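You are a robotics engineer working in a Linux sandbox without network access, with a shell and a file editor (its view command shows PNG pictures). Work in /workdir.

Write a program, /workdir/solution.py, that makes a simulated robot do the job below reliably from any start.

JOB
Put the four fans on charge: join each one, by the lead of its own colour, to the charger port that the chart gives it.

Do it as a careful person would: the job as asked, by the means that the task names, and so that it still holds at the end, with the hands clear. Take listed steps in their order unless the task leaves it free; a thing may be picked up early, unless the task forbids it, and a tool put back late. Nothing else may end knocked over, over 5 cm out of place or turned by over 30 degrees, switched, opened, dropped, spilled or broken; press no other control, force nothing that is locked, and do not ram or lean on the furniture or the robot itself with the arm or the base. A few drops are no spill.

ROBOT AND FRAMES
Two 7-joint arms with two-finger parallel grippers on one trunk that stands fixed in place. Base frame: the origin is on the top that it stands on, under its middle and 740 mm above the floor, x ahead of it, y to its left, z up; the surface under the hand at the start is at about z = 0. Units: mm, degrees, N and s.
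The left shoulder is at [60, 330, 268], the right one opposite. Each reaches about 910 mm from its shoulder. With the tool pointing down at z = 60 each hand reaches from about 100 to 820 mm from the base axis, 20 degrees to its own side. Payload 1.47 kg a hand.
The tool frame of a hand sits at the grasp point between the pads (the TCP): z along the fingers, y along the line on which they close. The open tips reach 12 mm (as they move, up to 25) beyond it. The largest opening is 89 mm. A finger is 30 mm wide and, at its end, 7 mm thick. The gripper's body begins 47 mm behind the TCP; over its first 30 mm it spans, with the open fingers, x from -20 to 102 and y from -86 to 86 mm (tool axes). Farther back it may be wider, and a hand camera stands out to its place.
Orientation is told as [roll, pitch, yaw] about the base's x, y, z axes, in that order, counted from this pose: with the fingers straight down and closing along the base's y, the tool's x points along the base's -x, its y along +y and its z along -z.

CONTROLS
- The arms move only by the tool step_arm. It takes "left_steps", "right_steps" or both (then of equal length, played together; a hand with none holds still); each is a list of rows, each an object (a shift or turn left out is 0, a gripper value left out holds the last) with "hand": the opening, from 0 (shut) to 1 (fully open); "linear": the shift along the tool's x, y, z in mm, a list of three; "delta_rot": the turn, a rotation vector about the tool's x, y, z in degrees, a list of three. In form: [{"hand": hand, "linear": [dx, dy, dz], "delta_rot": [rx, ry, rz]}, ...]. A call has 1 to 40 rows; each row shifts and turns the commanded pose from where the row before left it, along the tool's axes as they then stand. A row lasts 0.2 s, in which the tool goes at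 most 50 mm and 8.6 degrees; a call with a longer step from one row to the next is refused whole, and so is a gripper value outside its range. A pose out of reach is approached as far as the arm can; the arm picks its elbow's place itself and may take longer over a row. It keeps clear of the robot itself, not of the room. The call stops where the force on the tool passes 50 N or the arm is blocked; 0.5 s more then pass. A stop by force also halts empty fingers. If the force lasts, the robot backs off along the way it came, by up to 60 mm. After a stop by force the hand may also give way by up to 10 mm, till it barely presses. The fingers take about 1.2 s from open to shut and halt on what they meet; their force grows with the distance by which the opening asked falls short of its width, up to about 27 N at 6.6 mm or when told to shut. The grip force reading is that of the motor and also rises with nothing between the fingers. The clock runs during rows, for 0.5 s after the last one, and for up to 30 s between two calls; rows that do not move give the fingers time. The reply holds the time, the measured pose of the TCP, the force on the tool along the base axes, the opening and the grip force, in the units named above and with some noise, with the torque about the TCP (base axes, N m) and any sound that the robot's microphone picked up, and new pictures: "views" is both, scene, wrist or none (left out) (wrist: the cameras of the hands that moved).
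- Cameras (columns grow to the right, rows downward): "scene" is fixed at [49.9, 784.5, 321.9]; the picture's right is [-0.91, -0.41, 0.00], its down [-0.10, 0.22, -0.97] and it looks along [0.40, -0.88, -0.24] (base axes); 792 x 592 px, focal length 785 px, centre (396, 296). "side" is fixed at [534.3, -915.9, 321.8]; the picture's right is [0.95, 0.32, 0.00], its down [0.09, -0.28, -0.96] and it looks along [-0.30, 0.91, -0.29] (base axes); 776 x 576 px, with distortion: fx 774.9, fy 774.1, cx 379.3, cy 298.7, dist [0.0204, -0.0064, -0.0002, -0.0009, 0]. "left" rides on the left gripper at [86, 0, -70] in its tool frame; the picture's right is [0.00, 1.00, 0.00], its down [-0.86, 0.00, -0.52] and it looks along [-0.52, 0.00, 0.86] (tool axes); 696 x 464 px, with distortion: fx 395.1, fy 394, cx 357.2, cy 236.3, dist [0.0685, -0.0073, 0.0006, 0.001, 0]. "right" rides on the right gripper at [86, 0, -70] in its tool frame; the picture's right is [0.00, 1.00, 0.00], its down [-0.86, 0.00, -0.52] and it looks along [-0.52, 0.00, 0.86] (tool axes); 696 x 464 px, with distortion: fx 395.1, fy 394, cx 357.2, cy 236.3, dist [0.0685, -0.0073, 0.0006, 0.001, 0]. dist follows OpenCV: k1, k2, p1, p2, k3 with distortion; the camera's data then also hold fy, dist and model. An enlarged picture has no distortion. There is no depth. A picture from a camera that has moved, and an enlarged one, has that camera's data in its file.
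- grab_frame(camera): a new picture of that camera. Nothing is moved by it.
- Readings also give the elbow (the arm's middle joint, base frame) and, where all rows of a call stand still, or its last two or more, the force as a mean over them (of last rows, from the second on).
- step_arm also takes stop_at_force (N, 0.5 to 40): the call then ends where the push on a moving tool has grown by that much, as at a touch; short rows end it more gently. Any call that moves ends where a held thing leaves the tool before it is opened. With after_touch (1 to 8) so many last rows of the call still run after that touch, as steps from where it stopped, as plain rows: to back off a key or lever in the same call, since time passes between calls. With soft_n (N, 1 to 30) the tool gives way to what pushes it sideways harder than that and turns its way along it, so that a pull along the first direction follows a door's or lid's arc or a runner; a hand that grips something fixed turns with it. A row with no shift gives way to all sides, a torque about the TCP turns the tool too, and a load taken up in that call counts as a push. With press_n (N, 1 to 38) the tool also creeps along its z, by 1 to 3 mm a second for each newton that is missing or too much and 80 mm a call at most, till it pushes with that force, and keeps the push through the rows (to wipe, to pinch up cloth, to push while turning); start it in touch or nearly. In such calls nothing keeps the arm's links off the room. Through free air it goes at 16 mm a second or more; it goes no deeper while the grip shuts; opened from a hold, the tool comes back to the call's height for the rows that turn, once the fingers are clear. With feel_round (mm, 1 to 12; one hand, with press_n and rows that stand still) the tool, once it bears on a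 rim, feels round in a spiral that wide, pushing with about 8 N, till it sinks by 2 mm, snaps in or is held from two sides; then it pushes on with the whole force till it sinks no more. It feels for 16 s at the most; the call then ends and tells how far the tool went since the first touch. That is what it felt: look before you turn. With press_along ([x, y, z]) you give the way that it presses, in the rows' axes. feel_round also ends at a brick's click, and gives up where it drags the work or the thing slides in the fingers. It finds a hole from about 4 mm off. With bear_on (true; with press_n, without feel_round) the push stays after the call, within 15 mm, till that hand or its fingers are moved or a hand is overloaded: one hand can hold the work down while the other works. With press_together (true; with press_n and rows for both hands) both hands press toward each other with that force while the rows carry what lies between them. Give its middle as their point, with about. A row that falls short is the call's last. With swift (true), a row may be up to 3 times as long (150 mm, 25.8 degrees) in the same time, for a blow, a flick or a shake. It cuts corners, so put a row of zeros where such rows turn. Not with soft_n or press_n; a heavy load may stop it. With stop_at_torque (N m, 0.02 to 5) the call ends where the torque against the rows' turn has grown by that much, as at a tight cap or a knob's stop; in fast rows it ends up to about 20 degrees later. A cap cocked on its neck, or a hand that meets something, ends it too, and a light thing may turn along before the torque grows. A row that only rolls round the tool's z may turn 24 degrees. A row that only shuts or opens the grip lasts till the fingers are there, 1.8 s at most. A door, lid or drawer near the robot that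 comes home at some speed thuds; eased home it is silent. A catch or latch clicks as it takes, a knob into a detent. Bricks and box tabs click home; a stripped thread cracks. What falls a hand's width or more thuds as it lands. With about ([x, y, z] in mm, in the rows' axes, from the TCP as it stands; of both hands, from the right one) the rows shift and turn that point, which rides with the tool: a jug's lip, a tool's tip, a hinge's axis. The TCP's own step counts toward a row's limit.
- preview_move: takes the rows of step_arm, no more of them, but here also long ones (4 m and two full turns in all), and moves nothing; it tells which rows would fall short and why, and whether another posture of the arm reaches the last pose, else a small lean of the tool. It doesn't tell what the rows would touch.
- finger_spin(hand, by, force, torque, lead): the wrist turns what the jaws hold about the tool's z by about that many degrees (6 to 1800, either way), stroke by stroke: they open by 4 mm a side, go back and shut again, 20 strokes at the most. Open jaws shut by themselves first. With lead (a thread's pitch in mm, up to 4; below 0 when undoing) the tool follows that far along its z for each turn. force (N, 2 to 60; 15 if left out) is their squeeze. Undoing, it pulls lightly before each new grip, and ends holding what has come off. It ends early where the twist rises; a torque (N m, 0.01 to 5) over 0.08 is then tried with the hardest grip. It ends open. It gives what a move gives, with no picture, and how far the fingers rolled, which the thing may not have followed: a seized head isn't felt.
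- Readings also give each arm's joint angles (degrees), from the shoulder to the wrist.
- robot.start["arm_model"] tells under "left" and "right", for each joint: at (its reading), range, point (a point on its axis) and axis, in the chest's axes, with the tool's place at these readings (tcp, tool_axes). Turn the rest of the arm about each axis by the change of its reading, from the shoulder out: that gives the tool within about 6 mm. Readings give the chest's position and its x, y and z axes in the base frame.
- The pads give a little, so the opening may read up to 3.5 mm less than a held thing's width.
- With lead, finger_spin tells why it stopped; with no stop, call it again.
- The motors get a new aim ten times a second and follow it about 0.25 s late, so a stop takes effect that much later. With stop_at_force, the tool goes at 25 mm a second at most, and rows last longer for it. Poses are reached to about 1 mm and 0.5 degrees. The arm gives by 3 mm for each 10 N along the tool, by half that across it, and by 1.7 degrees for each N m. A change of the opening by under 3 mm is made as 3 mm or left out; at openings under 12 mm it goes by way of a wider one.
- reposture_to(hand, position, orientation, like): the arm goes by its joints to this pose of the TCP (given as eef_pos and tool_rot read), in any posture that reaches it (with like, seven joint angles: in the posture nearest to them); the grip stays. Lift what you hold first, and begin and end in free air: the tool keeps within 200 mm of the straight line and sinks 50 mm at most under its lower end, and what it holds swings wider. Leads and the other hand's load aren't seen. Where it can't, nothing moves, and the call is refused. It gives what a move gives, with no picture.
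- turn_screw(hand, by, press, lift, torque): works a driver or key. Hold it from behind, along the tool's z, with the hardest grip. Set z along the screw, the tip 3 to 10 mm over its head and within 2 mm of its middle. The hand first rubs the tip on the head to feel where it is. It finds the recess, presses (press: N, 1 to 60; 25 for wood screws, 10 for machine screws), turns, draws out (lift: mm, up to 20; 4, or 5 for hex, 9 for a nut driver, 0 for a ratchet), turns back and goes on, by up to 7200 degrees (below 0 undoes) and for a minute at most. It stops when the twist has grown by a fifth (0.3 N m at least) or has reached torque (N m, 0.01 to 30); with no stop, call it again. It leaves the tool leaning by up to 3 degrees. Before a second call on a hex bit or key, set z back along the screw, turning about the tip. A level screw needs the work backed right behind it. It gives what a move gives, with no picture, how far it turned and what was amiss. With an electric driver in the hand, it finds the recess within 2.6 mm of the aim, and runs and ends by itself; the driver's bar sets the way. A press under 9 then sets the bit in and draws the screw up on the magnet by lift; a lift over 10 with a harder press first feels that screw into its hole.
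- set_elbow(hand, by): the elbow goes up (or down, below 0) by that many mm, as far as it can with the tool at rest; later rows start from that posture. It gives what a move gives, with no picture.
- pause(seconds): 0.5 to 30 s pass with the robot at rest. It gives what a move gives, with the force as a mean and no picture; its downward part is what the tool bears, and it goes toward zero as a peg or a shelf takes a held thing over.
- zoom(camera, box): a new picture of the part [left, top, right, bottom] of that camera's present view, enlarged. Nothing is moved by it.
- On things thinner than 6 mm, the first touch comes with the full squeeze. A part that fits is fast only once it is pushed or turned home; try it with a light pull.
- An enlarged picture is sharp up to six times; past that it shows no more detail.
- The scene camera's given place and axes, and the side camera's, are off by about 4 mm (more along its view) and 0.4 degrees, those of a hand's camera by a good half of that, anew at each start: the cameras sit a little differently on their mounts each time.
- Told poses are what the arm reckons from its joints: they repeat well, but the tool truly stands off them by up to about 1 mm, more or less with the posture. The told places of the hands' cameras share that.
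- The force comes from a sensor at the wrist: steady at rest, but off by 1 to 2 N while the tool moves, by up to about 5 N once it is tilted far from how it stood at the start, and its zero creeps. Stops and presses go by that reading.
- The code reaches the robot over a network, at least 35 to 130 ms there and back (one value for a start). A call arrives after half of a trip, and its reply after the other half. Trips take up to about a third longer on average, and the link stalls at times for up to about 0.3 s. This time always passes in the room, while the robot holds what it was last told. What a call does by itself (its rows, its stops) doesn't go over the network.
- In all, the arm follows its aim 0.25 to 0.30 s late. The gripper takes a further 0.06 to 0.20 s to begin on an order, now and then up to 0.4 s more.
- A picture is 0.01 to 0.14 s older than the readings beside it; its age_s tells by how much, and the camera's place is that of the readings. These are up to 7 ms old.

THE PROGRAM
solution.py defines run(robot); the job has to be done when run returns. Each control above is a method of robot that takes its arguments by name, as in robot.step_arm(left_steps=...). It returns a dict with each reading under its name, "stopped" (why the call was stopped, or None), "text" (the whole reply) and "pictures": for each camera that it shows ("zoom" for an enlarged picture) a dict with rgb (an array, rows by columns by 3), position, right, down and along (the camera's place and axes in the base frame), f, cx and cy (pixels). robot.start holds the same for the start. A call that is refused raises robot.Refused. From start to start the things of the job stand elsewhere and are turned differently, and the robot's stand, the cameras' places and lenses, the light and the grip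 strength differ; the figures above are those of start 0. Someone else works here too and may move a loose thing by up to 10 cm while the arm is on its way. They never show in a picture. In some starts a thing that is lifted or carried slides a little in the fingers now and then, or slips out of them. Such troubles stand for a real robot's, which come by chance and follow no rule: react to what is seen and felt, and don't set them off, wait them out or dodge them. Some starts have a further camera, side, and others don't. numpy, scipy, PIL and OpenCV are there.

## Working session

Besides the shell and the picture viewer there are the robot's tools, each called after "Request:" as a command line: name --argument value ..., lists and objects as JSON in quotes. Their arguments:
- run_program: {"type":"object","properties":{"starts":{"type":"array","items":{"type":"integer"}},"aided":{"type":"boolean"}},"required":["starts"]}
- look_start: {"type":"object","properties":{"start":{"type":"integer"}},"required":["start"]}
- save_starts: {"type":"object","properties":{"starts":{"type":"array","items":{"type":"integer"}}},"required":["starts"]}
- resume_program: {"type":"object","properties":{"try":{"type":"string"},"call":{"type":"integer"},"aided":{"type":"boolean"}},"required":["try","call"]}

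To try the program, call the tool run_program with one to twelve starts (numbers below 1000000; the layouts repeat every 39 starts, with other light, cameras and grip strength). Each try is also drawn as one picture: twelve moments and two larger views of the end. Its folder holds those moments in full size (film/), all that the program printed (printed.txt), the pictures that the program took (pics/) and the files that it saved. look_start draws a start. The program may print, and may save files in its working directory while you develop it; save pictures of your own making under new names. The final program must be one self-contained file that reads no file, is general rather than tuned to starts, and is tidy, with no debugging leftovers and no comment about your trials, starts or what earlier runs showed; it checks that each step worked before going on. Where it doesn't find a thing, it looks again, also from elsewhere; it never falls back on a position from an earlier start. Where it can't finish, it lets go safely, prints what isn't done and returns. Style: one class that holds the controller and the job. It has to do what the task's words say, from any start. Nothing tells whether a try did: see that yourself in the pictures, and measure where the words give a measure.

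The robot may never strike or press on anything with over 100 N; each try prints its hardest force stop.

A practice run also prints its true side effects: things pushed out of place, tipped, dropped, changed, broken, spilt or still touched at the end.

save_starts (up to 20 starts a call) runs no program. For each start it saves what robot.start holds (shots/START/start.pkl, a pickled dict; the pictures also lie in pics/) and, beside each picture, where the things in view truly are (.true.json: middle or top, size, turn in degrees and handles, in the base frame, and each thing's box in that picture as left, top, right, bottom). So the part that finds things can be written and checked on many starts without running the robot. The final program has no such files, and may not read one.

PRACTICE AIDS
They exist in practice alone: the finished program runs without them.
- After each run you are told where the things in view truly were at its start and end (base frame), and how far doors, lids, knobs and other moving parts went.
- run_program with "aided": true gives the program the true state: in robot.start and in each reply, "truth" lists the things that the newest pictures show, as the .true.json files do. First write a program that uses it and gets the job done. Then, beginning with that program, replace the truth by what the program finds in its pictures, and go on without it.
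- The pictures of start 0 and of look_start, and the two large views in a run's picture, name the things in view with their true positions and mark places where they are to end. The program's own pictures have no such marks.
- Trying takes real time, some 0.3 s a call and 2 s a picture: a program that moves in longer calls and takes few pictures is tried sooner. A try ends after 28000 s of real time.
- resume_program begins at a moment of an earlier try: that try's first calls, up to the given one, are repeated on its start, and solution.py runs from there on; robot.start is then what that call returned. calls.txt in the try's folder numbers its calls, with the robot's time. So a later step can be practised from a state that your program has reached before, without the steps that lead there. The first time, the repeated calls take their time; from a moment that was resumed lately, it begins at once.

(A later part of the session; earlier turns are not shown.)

View /workdir/v/o.png

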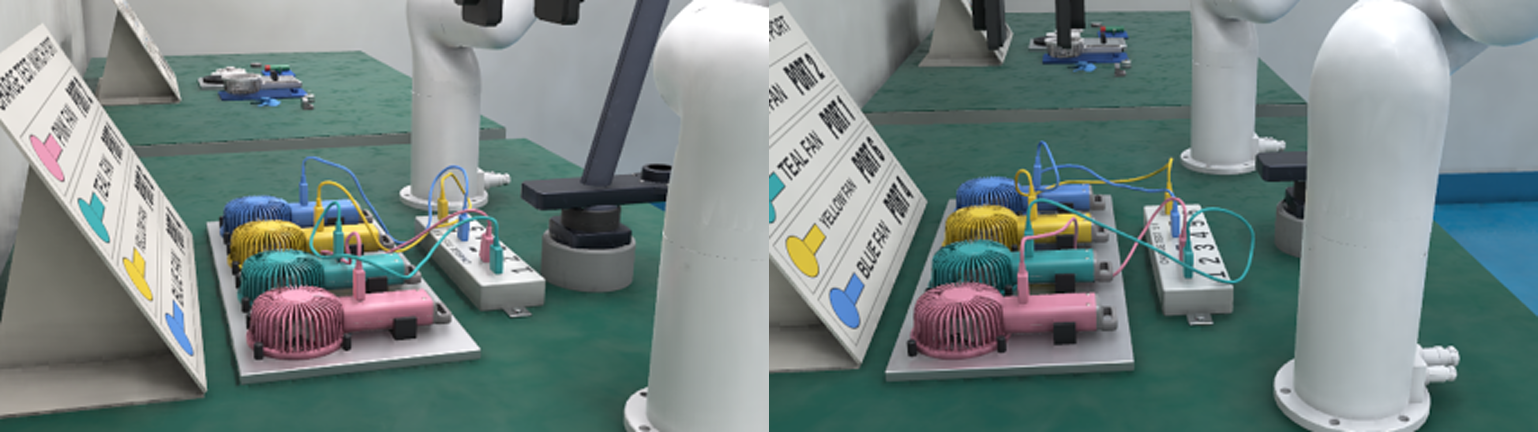

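```bash
cd /workdir; wc -l src/*.py solution.py; cat src/a_head.py
```

```text
   228 src/a_head.py
   340 src/b2_things.py
   167 src/b_see.py
   424 src/c_move.py
   621 src/d_job.py
  1780 solution.py
  3560 total
"""Puts four hand fans on charge, each by the lead of its colour, at the port that the chart names.

The hand cameras find the fans, the charger, the chart and the plugs. A plug is pinched by its
sides with the hand aslant, turned nose down, measured in the fingers against its socket and
pushed home until it snaps. Lengths are in mm, forces in N; angles are in radians unless named
otherwise.
"""
from contextlib import suppress
from itertools import compress, islice
from types import SimpleNamespace as Record

import cv2
import numpy as np
from scipy.ndimage import gaussian_filter1d
from scipy.optimize import least_squares
from scipy.sparse.csgraph import dijkstra
from scipy.spatial import ConvexHull, cKDTree
from scipy.spatial.transform import Rotation

HANDS = ("left", "right")
SIDE = {"left": 1, "right": -1}
UP = np.array([0.0, 0.0, 1.0])
FINGERS_DOWN = np.diag([-1.0, 1.0, -1.0])

# For each colour: its range of hue (degrees), its least saturation, and the weights of red, green
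# and blue that make it stand out from the bench and from grey things.
COLOURS = {"pink": Record(hue=(310, 365), saturation=0.17, weights=(1.0, -1.0, 0.0)),
           "teal": Record(hue=(176, 192), saturation=0.33, weights=(-1.0, 0.0, 1.0)),
           "yellow": Record(hue=(34, 68), saturation=0.33, weights=(0.5, 0.5, -1.0)),
           "blue": Record(hue=(207, 235), saturation=0.28, weights=(0.0, -1.0, 1.0))}

# A plug's frame lies in the middle of its body's front face: x towards the nose, and z upwards as
# it lay on the bench, flat or on its side. "slot" is the breadth and length of its socket.
PLUGS = {"large": Record(width=17.0, nose=9.0, slot=(5.6, 13.3)),
         "small": Record(width=13.0, nose=6.5, slot=(5.0, 10.9))}
BODY_LENGTH, BODY_THICKNESS, BODY_ROUNDING, BOOT_LENGTH, CORD_THICKNESS = 28.0, 9.0, 2.0, 10.0, 3.5
PORT_COUNT, PORT_PITCH, CHARGER_TOP = 6, 36.0, 30.0
CHARGER_HALF, PORT_OFFSET = (36.0, 120.0), 10.0
FAN_TOP, FAN_HEAD_OFFSET, FAN_HEAD_RADIUS, HANDLE_LENGTH, HANDLE_HALF_WIDTH = 42.2, 56.0, 46.0, 65.0, 17.5
# The chart leans back; its rows are counted up from its foot, their icons left of its middle.
CHART_LEAN, CHART_HALF_WIDTH, CHART_LENGTH = np.radians(31.0), 211.0, 310.0
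CHART_ROWS, ICON_OFFSET, DIGIT_HEIGHT = (51.5, 110.5, 170.0, 229.0), 166.0, 34.0
DIGITS = {1: "...### ###### ###### ..#### ..#### ..#### ..#### ..#### ..#### ..####",
          2: ".####. ###### ##..## ##..## ...### ..###. ..##.. .##... ###### ######",
          3: ".####. ###### ##..## ....## ..###. ..#### ....## ##..## ###### .####.",
          4: "..###. ..###. .####. .####. .#.##. ##.##. ###### ###### ...##. ...##.",
          5: "###### ###### ##.... #####. ###### ....## ....## ##..## ###### .####.",
          6: ".####. ###### ##..## ##.... #####. ###### ##..## ##..## ###### .####."}

FULL_OPENING = 88.8
FINGER_HALF_WIDTH, FINGER_TIP = 15.0, 25.0
# The edges of the open finger at +y that its hand's camera sees against the background.
FINGER_EDGES = np.array([[(-14.1, 44.64, -10), (-14.1, 44.64, 8)], [(-11, 44.64, 11.02), (12, 44.64, 11.02)],
                         [(15, 47.5, 11.31), (15, 51.5, 11.31)], [(15, 52.57, 10), (15, 52.57, -1)],
                         [(12, 55.67, -8), (12, 55.67, -22)]])
# How far the fingers slant down to a lying plug, and how high the hand hovers over its work.
SEATING_TILTS, CARRYING_TILTS = np.radians([27.0, 32.0, 38.0, 45.0]), np.radians([60.0, 90.0, 35.0, 20.0])
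PICK_HOVER, SOCKET_HOVER = 70.0, 110.0
# How far behind a plug's front face the fingers stay, and how far back they may bear at the most.
FRONT_LEFT_FREE, REARMOST_GRIP = 3.5, 23.0
# How far a plug may be taken from the socket of its other end, with its lead still slack.
SLACK_REACH = 330.0
# The robot keeps a hand this far from the axis of its arm's column, and by a margin more from the other's.
COLUMN_KEEP_OUT, OTHER_ARM_MARGIN = 84.0, 20.0
# Where a slot is felt for: aside, and along the direction that the camera measures worst.
PROBES = np.array([(0, 0), (0, 1.2), (0, -1.2), (0, 2.4), (0, -2.4), (1.1, 0.6), (-1.1, -0.6),
                   (1.1, -0.6), (-1.1, 0.6), (0, 3.6), (0, -3.6)])
PROBING_FORCE, SEATING_FORCE = 7.0, 21.0
MOST_ATTEMPTS, MOST_SWEEPS = 12, 3
# The cost of a plan up to which it counts as easy.
EASY_COST = 2.2
EASY_POSTURE = np.radians([60.0, 0.0, -40.0, 125.0, 0.0, 80.0])
NO_POSTURES = np.empty((0, 7)), np.empty(0)


# ---------------------------------------------------------------------------------------------
# Geometry

def unit(vector):
    vector = np.asarray(vector, float)
    return vector / np.linalg.norm(vector, axis=-1, keepdims=True)


def level(angle):
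    """The level unit vector at this angle from the base's x."""
    return np.array([np.cos(angle), np.sin(angle), 0.0])


def frame(x, z):
    """The axes (as columns) with this x and with z as near as can be to the given one."""
    x = unit(x)
    y = unit(np.cross(z, x))
    return np.stack([x, y, np.cross(x, y)], 1)


def upright(heading):
    return frame(level(heading), UP)


def heading_of(vector):
    return np.arctan2(vector[1], vector[0])


def turn(vector):
    return Rotation.from_rotvec(vector).as_matrix()


def turn_between(first, second):
    """The rotation vector, in the first frame's axes, that takes it to the second."""
    return Rotation.from_matrix(first.T @ second).as_rotvec()


def compose(outer, inner):
    """The pose inner, given in the frame of the pose outer, in the frame that outer is given in."""
    return changed(inner, place=outer.place + outer.axes @ inner.place, axes=outer.axes @ inner.axes)


def inverted(pose):
    return Record(place=-pose.place @ pose.axes, axes=pose.axes.T)


def changed(record, **fields):
    return Record(**{**vars(record), **fields})


def prism(middle, half, axes=None, rounding=0.0):
    """An obstacle: a box whose outline in x and y is grown by the rounding."""
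    return np.concatenate([middle, half, [rounding], (np.eye(3) if axes is None else axes).ravel()])


def distance_to(prisms, points):
    """The signed distance from each point to the nearest prism."""
    nearest = np.full(points.shape[:-1], np.inf)
    for solid in prisms:
        gap = np.abs((points - solid[:3]) @ solid[7:].reshape(3, 3)) - solid[3:6]
        flat = (np.hypot(np.maximum(gap[..., 0], 0), np.maximum(gap[..., 1], 0))
                + np.minimum(np.maximum(gap[..., 0], gap[..., 1]), 0) - solid[6])
        nearest = np.minimum(nearest, np.hypot(np.maximum(flat, 0), np.maximum(gap[..., 2], 0))
                             + np.minimum(np.maximum(flat, gap[..., 2]), 0))
    return nearest


# ---------------------------------------------------------------------------------------------
# The arm

def arm_chain(model, chest, chest_axes):
    """The joints of one arm in the base frame."""
    axes = unit(np.array(model["axis"]) @ chest_axes)
    cross = np.array([np.cross(np.eye(3), axis) for axis in axes])
    tool = np.array(model["tool_axes"]) @ chest_axes
    low, high = np.radians(model["range"]).T
    return Record(zero=np.radians(model["at"]), low=low, high=high, axes=axes, cross=cross,
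                  points=np.array(model["point"]) @ chest_axes + chest,
                  tcp=np.array(model["tcp"]) @ chest_axes + chest, tool=frame(tool[0], tool[2]))


def forward(chain, joints):
    """The TCP, the tool's axes, the joints' places and their axes, for any number of postures."""
    change = joints - chain.zero
    spin = np.broadcast_to(np.eye(3), joints.shape[:-1] + (3, 3))
    shift = np.zeros(joints.shape[:-1] + (3,))
    points, axes = [], []
    for i, cross in enumerate(chain.cross):
        points.append(spin @ chain.points[i] + shift)
        axes.append(spin @ chain.axes[i])
        angle = change[..., i, None, None]
        spin = spin @ (np.eye(3) + np.sin(angle) * cross + (1 - np.cos(angle)) * (cross @ cross))
        shift = points[-1] - spin @ chain.points[i]
    return spin @ chain.tcp + shift, spin @ chain.tool, np.stack(points, -2), np.stack(axes, -2)


def inverse(chain, joints, position, tool=None, rounds=25):
    """Moves each posture to the pose (to the position alone without tool); tells which arrived.

    The last joint is left free to pass its range.
    """
    for remaining in range(rounds, -1, -1):
        tcp, now, points, axes = forward(chain, joints)
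        error = (position - tcp) / 300
        jacobian = np.cross(axes, tcp[:, None] - points) / 300
        if tool is not None:
            twist = Rotation.from_matrix(tool @ now.swapaxes(1, 2)).as_rotvec()
            error, jacobian = np.hstack([error, twist]), np.concatenate([jacobian, axes], 2)
        arrived = np.linalg.norm(error, axis=1) < 1e-3
        if arrived.all() or not remaining:
            return joints, arrived
        damped = jacobian.swapaxes(1, 2) @ jacobian + 1e-3 * np.eye(error.shape[1])
        step = (jacobian @ np.linalg.solve(damped, error[..., None]))[..., 0]
        joints = joints + step * np.minimum(1, 0.5 / (np.abs(step).max(1, keepdims=True) + 1e-9))
        joints[:, :6] = np.clip(joints[:, :6], chain.low[:6], chain.high[:6])


def joint_margin(chain, joints):
    return np.minimum(joints - chain.low, chain.high - joints).min(-1)


def hand_spheres(opening):
    """Spheres (x, y, z, radius in the tool's frame) that cover the hand, with a margin."""
    half = opening / 2
    paired = [(x, half + 3.5, z, 3.5) for x in (-11.5, 0, 11.5) for z in (21.5, 8, -6)]
    paired += [(0, half + 7, 11, 7), (0, half + 8, -4, 9), (0, half + 17, -22, 14),
               (0, half / 2 + 35, -40, 14), (6, 24, -62, 30), (4, 22, -95, 35), (1, 14, -130, 41),
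               (-43, 9, -89, 19), (-43, 9, -109, 19)]
    single = [(93, 0, -81, 22), (72, 0, -97, 11), (52, 0, -110, 11),
              (0, 0, -170, 48), (0, 0, -210, 52), (0, 0, -250, 56)]
    return np.array(paired + [(x, -y, z, r) for x, y, z, r in paired] + single, float)


def arm_spheres(points):
    """The middles and radii of spheres that cover the forearm and the elbow."""
    elbow, wrist = points[..., 3, None, :], points[..., 5, None, :]
    share = np.array([0.0, 0.25, 0.5, 0.75, 1.0])[:, None]
    return wrist + share * (elbow - wrist), np.array([72.0, 68.0, 62.0, 75.0, 100.0])


def robot_solids(chains):
    """The robot's fixed parts: the mast between the arms and their columns."""
    lean = np.radians(15.0)
    pole = np.array([-np.sin(lean), 0, np.cos(lean)])
    solids = [prism([0, 0, 21], [0, 0, 21], rounding=56), prism([0, 0, 65], [0, 0, 25], rounding=48),
              prism([-18, 0, 99], [96, 30, 12]),
              prism(np.array([-3, 0, 110]) + 400 * pole, [0, 0, 400], frame(np.cross([0, 1, 0], pole), pole), 24)]
    for chain in chains:
        x, y, z = chain.points[0]
        solids += [prism([x, y, 6], [0, 0, 6], rounding=64), prism([x - 65, y, 35], [30, 25, 25]),
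                   prism([x, y, z / 2], [0, 0, z / 2], rounding=48),
                   prism([x, y, z - 5], [0, 0, 55], rounding=62)]
    return solids
```

```bash
cd /workdir; cat src/c_move.py
```

```text
# ---------------------------------------------------------------------------------------------
# Grips and obstacles

def grip_at(tilt, height, behind):
    """The tool's pose in the frame of a lying thing of this height, pinched with this slant.

    The fingers' lower corner stays just off the bench, so far behind the thing's front face.
    """
    sin, cos = np.sin(tilt), np.cos(tilt)
    axes = frame([sin, 0, cos], [cos, 0, -sin])
    corner = np.array([-behind, 0, 1.0 - height / 2])
    return Record(place=corner + axes @ [FINGER_HALF_WIDTH, 0, -FINGER_TIP], axes=axes, tilt=tilt)


def seating_grips(plug):
    """Grips that leave the front of the plug free for its socket; the best first."""
    return [grip_at(tilt, plug.height, min(2 * FINGER_HALF_WIDTH * np.sin(tilt) + FRONT_LEFT_FREE, REARMOST_GRIP))
            for tilt in SEATING_TILTS]


def carrying_grips(thing):
    """Grips from either end of a thing that only has to be laid elsewhere; the best first."""
    about_face = Record(place=np.array([-BODY_LENGTH, 0, 0]), axes=upright(np.pi))
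    grips = [grip_at(tilt, thing.height, BODY_LENGTH / 2 + FINGER_HALF_WIDTH * np.sin(tilt) ** 4)
             for tilt in CARRYING_TILTS]
    return [either for grip in grips for either in (grip, compose(about_face, grip))]


def neck_of(plug):
    """The piece of a lying plug's lead just behind its boot, as a thing to pinch."""
    along = BODY_LENGTH + BOOT_LENGTH + 6
    return changed(shifted(plug, [BODY_LENGTH / 2 - along, 0, 0]), across=CORD_THICKNESS, along=along, plug=plug)


def seated_tools(socket, held):
    """The two poses of the tool in which the held plug is home in the socket."""
    face = socket.axes[:, 0 if held.flat else 1]
    return [compose(Record(place=socket.place, axes=frame(-UP, way * face)), inverted(held)) for way in (1, -1)]


def raised(pose, height):
    return changed(pose, place=pose.place + UP * height)


def shifted(pose, along_its_axes):
    return changed(pose, place=pose.place + pose.axes @ along_its_axes)


def other_hand(hand):
    return HANDS[hand == "left"]


def hand_near(point):
    return HANDS[int(point[1] < 0)]


def other_end(key):
    colour, kind = key
    return colour, "small" if kind == "large" else "large"


def joined(postures):
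    """Several pairs of postures and their costs as one."""
    return [np.concatenate(part) for part in zip(*postures)]


def furniture_solids(fans, ports, chart):
    """The fans on their tray, the charger, and the chart with all that lies behind it."""
    def standing(thing, x, half, top, rounding=0.0):
        middle = (thing.place + thing.axes[:, 0] * x) * [1, 1, 0]
        return prism(middle, [*half, top], thing.axes, rounding)

    solids = []
    for fan in fans:
        solids += [standing(fan, 9, (107, 62), 10), standing(fan, -33, (53, HANDLE_HALF_WIDTH), FAN_TOP),
                   standing(fan, -40, (12, 32), 30)]
        solids += [standing(fan, 58.5, (0, 0), top, radius) for radius, top in ((46, 42), (36, 48), (28, 52))]
    charger = changed(ports[0], place=np.mean([port.place for port in ports], 0))
    solids += [standing(charger, -PORT_OFFSET, CHARGER_HALF, CHARGER_TOP), standing(charger, -PORT_OFFSET, (12, 143), 6)]
    axes = chart_axes(chart.heading)
    solids += [prism(chart.foot + axes @ [0, -CHART_LENGTH / 2, 150], [CHART_HALF_WIDTH, CHART_LENGTH / 2, 150], axes),
               standing(Record(place=chart.foot, axes=upright(chart.heading)), 330, (100, 2000), 2000)]
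    return solids


# ---------------------------------------------------------------------------------------------
# The controller and the job

class Setback(Exception):
    """A step did not work."""


class Awkward(Setback):
    """A thing can't be taken where it lies."""


import time  # DEBUG
def log(*things):  # DEBUG
    np.set_printoptions(precision=2, suppress=True, linewidth=200)  # DEBUG
    with open("log.txt", "a") as file:  # DEBUG
        print(*[round(float(t), 2) if isinstance(t, (float, np.floating)) else t for t in things], file=file)  # DEBUG
class FanCharging:
    """The robot's controls, the planning of its moves, and the job.

    A key is a plug's colour and kind; it also names the socket that the plug belongs in.
    """

    def __init__(self, robot):
        self.robot = robot
        self.state = robot.start
        self.calls = 0  # DEBUG
        self.truth = {}  # DEBUG
        chest, chest_axes = np.array(self.state["chest position"]), np.array(self.state["chest axes"])
        self.chain = {h: arm_chain(self.state["arm_model"][h], chest, chest_axes) for h in HANDS}
        self.lens = {h: self.in_tool(h, as_view(self.state["pictures"][h])) for h in HANDS}
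        self.gains = {h: np.ones(3, np.float32) for h in HANDS}
        self.solids = robot_solids(self.chain.values())
        self.solids += [prism(picture["position"], [40, 40, 40])
                        for name, picture in self.state["pictures"].items() if name not in HANDS]
        self.columns = {h: prism(chain.points[0] * [1, 1, 0], [0, 0, chain.points[0][2]], rounding=COLUMN_KEEP_OUT)
                        for h, chain in self.chain.items()}
        self.furniture = [prism([550, 0, 0], [400, 450, 210]), prism([730, 0, 0], [250, 450, 290]),
                          prism([830, 0, 0], [200, 2000, 2000])]
        self.random = np.random.default_rng(0)
        self.fans, self.ports, self.chart, self.sockets = {}, None, None, {}
        self.seated, self.jammed = set(), set()
        self.known_seats = {}
        self.last_seen = {}
        self.mishaps = []
        self.out_of_reach = {h: [] for h in HANDS}
        self.depth_error = dict.fromkeys(HANDS, 0.0)
        self.other_leads = np.empty((0, 3))
        self.held = None
        self.popped = False

    # -----------------------------------------------------------------------------------------
    # Readings and controls

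    def act(self, control, **arguments):
        """Works a control, and notices if a plug is pulled out or lost meanwhile."""
        self.state = getattr(self.robot, control)(**arguments)
        self.calls += 1  # DEBUG
        if self.state["time"] > 1600: raise TimeoutError  # DEBUG
        heard = [line for line in self.state["text"].split("\n") if "heard" in line]  # DEBUG
        if heard or self.state["stopped"]: log("      #", self.calls, control, heard, str(self.state["stopped"])[:150])  # DEBUG
        self.popped |= self.heard("pop")
        held = self.held
        if held and ("left the tool" in str(self.state["stopped"]) or self.opening(held.hand) < held.across - 2.5):
            log("   LOST", self.pose(held.hand).place, self.opening(held.hand))  # DEBUG
            self.held, self.last_seen[held.key] = None, self.pose(held.hand).place
            self.set_opening(held.hand, held.across + 12)
            self.lift(held.hand, 30)
            raise Setback("it slipped out of the fingers")

    def heard(self, sound):
        return any("heard" in line and sound in line for line in self.state["text"].splitlines())

    def pose(self, hand):
        angles = Rotation.from_euler("xyz", self.state[f"{hand}_tool_rot"], degrees=True)
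        return Record(place=np.array(self.state[f"{hand}_eef_pos"]), axes=angles.as_matrix() @ FINGERS_DOWN)

    def joints(self, hand):
        return np.radians(self.state[f"{hand}_joint angles"])

    def force(self, hand):
        return np.array(self.state[f"{hand}_force"])

    def opening(self, hand):
        return self.state[f"{hand}_grip_width"]

    def in_tool(self, hand, pose):
        return compose(inverted(self.pose(hand)), pose)

    def distance(self, hand, pose):
        return np.linalg.norm(self.pose(hand).place - pose.place)

    def set_opening(self, hand, width):
        self.act("step_arm", **{f"{hand}_steps": [{"hand": float(np.clip(width / FULL_OPENING, 0, 1))}]})

    def trace(self, hand, poses, **options):
        """Moves the tool through the poses, a row for each; tells whether it was stopped."""
        rows = [{"linear": ((after.place - before.place) @ before.axes).tolist(),
                 "delta_rot": np.degrees(turn_between(before.axes, after.axes)).tolist()}
                for before, after in zip([self.pose(hand)] + poses, poses)]
        for first in range(0, len(rows), 40):
            self.act("step_arm", **{f"{hand}_steps": rows[first:first + 40]}, **options)
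            if self.state["stopped"]:
                return True
        return False

    def glide(self, hand, goal, step=30.0, still=0, **options):
        """Moves the tool along a straight line, then rests some rows; tells whether it was stopped."""
        now = self.pose(hand)
        twist = turn_between(now.axes, goal.axes)
        count = int(max(self.distance(hand, goal) / step, np.linalg.norm(twist) / 0.12)) + 1
        poses = [Record(place=now.place + share * (goal.place - now.place), axes=now.axes @ turn(share * twist))
                 for share in np.arange(1, count + 1) / count]
        return self.trace(hand, poses + [goal] * still, **options)

    def settle(self, hand, goal):
        """Moves the tool to the pose, and corrects what it is off sideways; tells whether it met something."""
        for _ in range(3):
            if self.glide(hand, goal, step=8, still=2, stop_at_force=10):
                return True
            if np.linalg.norm((self.pose(hand).place - goal.place)[:2]) < 0.35:
                break
        return False

    def lift(self, hand, height, step=30.0):
        self.glide(hand, raised(self.pose(hand), height), step)

    def rest(self):
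        self.act("pause", seconds=0.5)

    def taken(self, hand, picture):
        """A picture of the resting hand's camera as a view, with its true colours and the camera's true place."""
        view, camera = as_view(picture), compose(self.pose(hand), self.lens[hand])
        self.calls += 1  # DEBUG
        log("      pic", self.calls, hand, "cam", camera.place.round(3).tolist(), camera.axes.round(6).tolist())  # DEBUG
        return changed(view, rgb=view.rgb * self.gains[hand], place=camera.place, axes=camera.axes)

    def picture(self, hand):
        self.rest()
        return self.taken(hand, self.robot.grab_frame(camera=hand)["pictures"][hand])

    def close_up(self, hand, point, radius):
        """An enlarged picture of what lies within the radius of the point."""
        self.rest()
        camera = compose(self.pose(hand), self.lens[hand])
        size = np.array(camera.rgb.shape[1::-1])
        half = size * np.clip(radius / pixel_size(camera, point) / size[1], 1 / 12, 1 / 2)
        middle = np.clip(project(camera, point), half, size - half)
        box = np.round(np.concatenate([middle - half, middle + half])).astype(int).tolist()
        reply = self.robot.zoom(camera=hand, box=box); self.truth = {t["name"]: t for t in (reply.get("truth") or [])}  # DEBUG
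        return self.taken(hand, reply["pictures"]["zoom"])  # DEBUG
        return self.taken(hand, self.robot.zoom(camera=hand, box=box)["pictures"]["zoom"])

    # -----------------------------------------------------------------------------------------
    # Planning and making free moves

    def obstacles(self):
        """Everything that stands on the bench, with the plugs that are already in their sockets."""
        standing = [prism(self.sockets[key].place + UP * 22, [5, 9, 22], self.sockets[key].axes)
                    for key in self.seated]
        return self.solids + self.furniture + standing

    def anchor(self, key):
        """Where the other end of the plug's lead is plugged in, or None."""
        return self.sockets[other_end(key)].place if other_end(key) in self.seated else None

    def hand_room(self, place, axes, opening):
        """How far a hand in each of these poses stays from the obstacles."""
        spheres = hand_spheres(opening)
        middles = place[..., None, :] + spheres[:, :3] @ axes.swapaxes(-1, -2)
        return (distance_to([*self.obstacles(), *self.columns.values()], middles) - spheres[:, 3]).min(-1)

    def covering(self, hand, joints, opening):
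        """The middles and radii of the spheres that cover the hand, then the arm, in these postures."""
        tcp, tool, points, _ = forward(self.chain[hand], joints)
        spheres = hand_spheres(opening)
        links, link_radii = arm_spheres(points)
        middles = np.concatenate([tcp[..., None, :] + spheres[:, :3] @ tool.swapaxes(-1, -2), links], -2)
        return middles, np.concatenate([spheres[:, 3], link_radii])

    def clearance(self, hand, joints, opening, alone=False):
        """How far the arm stays from everything else in each posture; alone: the other arm aside."""
        middles, radii = self.covering(hand, joints, opening)
        points = forward(self.chain[hand], joints)[2]
        of_hand = np.arange(len(radii)) < len(hand_spheres(opening))
        gaps = [distance_to(self.obstacles(), middles) - radii, middles[..., 2] - radii]
        gaps += [distance_to([column], middles[..., of_hand, :]) - radii[of_hand] - OTHER_ARM_MARGIN * (owner != hand)
                 for owner, column in self.columns.items()]
        for share in (0.35, 0.7):
            upper_arm = points[..., 1, None, :] * (1 - share) + points[..., 2, None, :] * share
            gaps.append(np.linalg.norm(middles[..., of_hand, :] - upper_arm, axis=-1) - radii[of_hand] - 50)
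        if not alone:
            other = other_hand(hand)
            theirs, their_radii = self.covering(other, self.joints(other), self.opening(other))
            big, their_big = radii > 12, their_radii > 12
            apart = np.linalg.norm(middles[..., big, None, :] - theirs[their_big], axis=-1)
            gaps.append((apart - radii[big, None] - their_radii[their_big] - 20).min(-1))
        return np.concatenate(gaps, -1).min(-1)

    def postures(self, hand, pose, opening, drop=0.0, alone=False):
        """Postures that hold the pose, and the same pose lower by drop; with how awkward each is."""
        chain, position, tool = self.chain[hand], pose.place, pose.axes
        if self.hand_room(position - UP * drop, tool, opening) < 0:
            return NO_POSTURES
        seeds = self.random.uniform(np.radians([-40, -80, -110, 70, -80, 30, -180]),
                                    np.radians([150, 70, 50, 160, 80, 130, 180]), (48, 7))
        joints, arrived = inverse(chain, np.vstack([seeds, self.joints(hand)]), position, tool)
        joints = joints[arrived]
        joints[:, 6] = (joints[:, 6] + np.pi) % (2 * np.pi) - np.pi
        cost, lower = np.zeros(len(joints)), joints
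        failures = sum(np.linalg.norm(position - place) < 50 for place in self.out_of_reach[hand])
        for depth in sorted({0.0, drop / 2, drop}):
            if not len(joints):
                break
            lower, arrived = inverse(chain, lower, position - UP * depth, tool)
            gap, margin = self.clearance(hand, lower, opening, alone), joint_margin(chain, lower)
            cost = np.maximum(cost, 8 * np.maximum(0.3 - margin, 0) + 8 * np.maximum(lower[:, 3] - 2.75, 0)
                              + 4 * np.maximum(0.6 - lower[:, 5], 0))
            fit = arrived & (gap > 0) & (margin > 0.07) & (lower[:, 3] < 2.97) & (lower[:, 5] > 0.15)
            joints, lower, cost = joints[fit], lower[fit], cost[fit]
        return joints, cost + failures + 0.25 * np.linalg.norm(joints[:, :6] - EASY_POSTURE, axis=1)

    def in_straight_reach(self, hand, goals):
        """For each pose, whether the hand gets there along a straight line without hitting anything."""
        chain, now, opening = self.chain[hand], self.pose(hand), self.opening(hand)
        shifts = np.array([goal.place - now.place for goal in goals])
        twists = np.array([turn_between(now.axes, goal.axes) for goal in goals])
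        joints, fit = np.tile(self.joints(hand), (len(goals), 1)), np.ones(len(goals), bool)
        least = min(0.0, self.clearance(hand, joints[0], opening) - 0.5)
        for share in np.linspace(0, 1, 13)[1:]:
            joints, arrived = inverse(chain, joints, now.place + share * shifts, now.axes @ turn(share * twists), 8)
            fit &= (arrived & (self.clearance(hand, joints, opening) > least)
                    & (joint_margin(chain, joints) > 0.03) & (joints[:, 3] < 2.97))
        return fit

    @staticmethod
    def effort(start, goal):
        """What a move between postures costs."""
        return 0.25 * np.linalg.norm(goal - start, axis=-1)

    def route(self, hand, start, goal, opening, alone=False):
        """Postures to pass through so that the TCP goes over an arch, or straight, and hits nothing.

        A held lead whose other end is plugged in is left slack on the way.
        """
        chain = self.chain[hand]
        anchor = self.anchor(self.held.key) if self.held and self.held.hand == hand else None
        ends = forward(chain, np.stack([start, goal]))[0]
        count = int(max(np.abs(goal - start).max() / 0.12, np.linalg.norm(ends[1] - ends[0]) / 20, 4)) + 1
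        share = np.linspace(0, 1, count)[:, None]
        least = min(0.0, self.clearance(hand, start, opening, alone) - 0.5)
        for lift in (60, 130, 0) if ends[:, 2].min() < 240 and count > 5 else (0, 60, 130):
            line = ends[0] + share * (ends[1] - ends[0]) + UP * lift * np.minimum(1, 4 * np.minimum(share, 1 - share))
            if anchor is not None:
                stretch = np.linalg.norm(line - anchor, axis=1)
                if stretch.max() > max(SLACK_REACH, stretch[0] + 10, stretch[-1] + 10):
                    continue
            path, arrived = inverse(chain, start + share * (goal - start), line)
            if not (arrived.all() and np.abs(np.diff(path, axis=0)).max() < 0.4 and path[1:, 3].max() < 3.0
                    and joint_margin(chain, path[1:]).min() > 0.01
                    and self.clearance(hand, path, opening, alone).min() > least):
                continue
            stops, at = [], 0
            while at < count - 1:
                for to in range(count - 1, at, -1):
                    cut = np.linspace(path[at], path[to], to - at + 1)
                    stray = forward(chain, cut)[0] - line[at:to + 1]
                    if (np.abs(stray).max() < 35 and stray[:, 2].min() > -10 - lift / 4
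                            and self.clearance(hand, cut, opening, alone).min() > least):
                        break
                stops.append(path[to])
                at = to
            return stops
        return None

    def follow(self, hand, stops):
        """Goes through the postures, by rows where the arm refuses; tells whether it came to the last."""
        for joints in stops:
            count = int(np.abs(joints - self.joints(hand)) @ [20, 20, 14, 14, 8, 8, 8]) + 3
            tcp, tool, _, _ = forward(self.chain[hand], np.linspace(self.joints(hand), joints, count))
            poses = [Record(place=place, axes=axes) for place, axes in zip(tcp[1:], tool[1:])]
            angles = Rotation.from_matrix(tool[-1] @ FINGERS_DOWN).as_euler("xyz", degrees=True)
            try:
                self.act("reposture_to", hand=hand, position=tcp[-1].tolist(), orientation=angles.tolist(),
                         like=np.degrees(joints).tolist())
            except self.robot.Refused:
                import sys; log("   refused", hand, tcp[-1].round(), np.degrees(joints).round(), str(sys.exc_info()[1])[:200])  # DEBUG
                self.trace(hand, poses)
            log("      at", self.calls, hand, self.state["time"], tcp[-1].round(), np.degrees(joints).round(), np.abs(np.degrees(self.joints(hand) - joints)).max().round(), self.force(hand))  # DEBUG
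            if self.state["stopped"] or self.distance(hand, poses[-1]) > 8:
                log("   astray", self.distance(hand, poses[-1]), self.state["text"][:300].replace("\n", " "))  # DEBUG
                self.out_of_reach[hand].append(forward(self.chain[hand], stops[-1])[0])
                self.known_seats.clear()
                return False
        return True

    def travel(self, hand, goals, costs):
        """Takes the hand to the best of these postures that it can get to, an empty one if need be by its home."""
        for by_home in (False, True):
            if by_home and not (len(goals) and self.held is None and self.go_home(hand)):
                break
            if self.go_straight(hand, goals, costs):
                return True
        return False

    def go_straight(self, hand, goals, costs):
        """Takes the hand to the best of these postures that has a route from where it is."""
        ranked = goals[np.argsort(costs + self.effort(self.joints(hand), goals))[:16]]
        routes = (self.route(hand, self.joints(hand), goal, self.opening(hand)) for goal in ranked)
        return any(self.follow(hand, stops) for stops in islice(filter(None, routes), 3))

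    def go_home(self, hand):
        """Takes the hand out of the way, up at its own side."""
        home = Record(place=np.array([300.0, SIDE[hand] * 500, 350]), axes=FINGERS_DOWN)
        if self.distance(hand, home) < 10:
            return True
        for rise in (0, 60, 60):
            if rise:
                self.lift(hand, rise)
            turned = [changed(home, axes=upright(angle) @ home.axes) for angle in np.radians([0, 90, 180, 270])]
            if self.go_straight(hand, *joined(self.postures(hand, pose, FULL_OPENING) for pose in turned)):
                return True
        return False

    def look_at(self, hand, point, distance, headings=(0.0,), slant=0.0):
        """Brings the hand's camera to face the point from above; gives its picture, or None.

        A heading is the way from the camera towards the fingers; slant tips the view that way.
        """
        self.go_home(other_hand(hand))
        found = []
        for heading in headings:
            along = level(heading) * np.sin(slant) - UP * np.cos(slant)
            camera = Record(place=point - distance * along, axes=frame(np.cross(UP, level(heading)), along))
            found.append(self.postures(hand, compose(camera, inverted(self.lens[hand])), FULL_OPENING + 20))
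        if not self.travel(hand, *joined(found)):
            return None
        return self.picture(hand)
```

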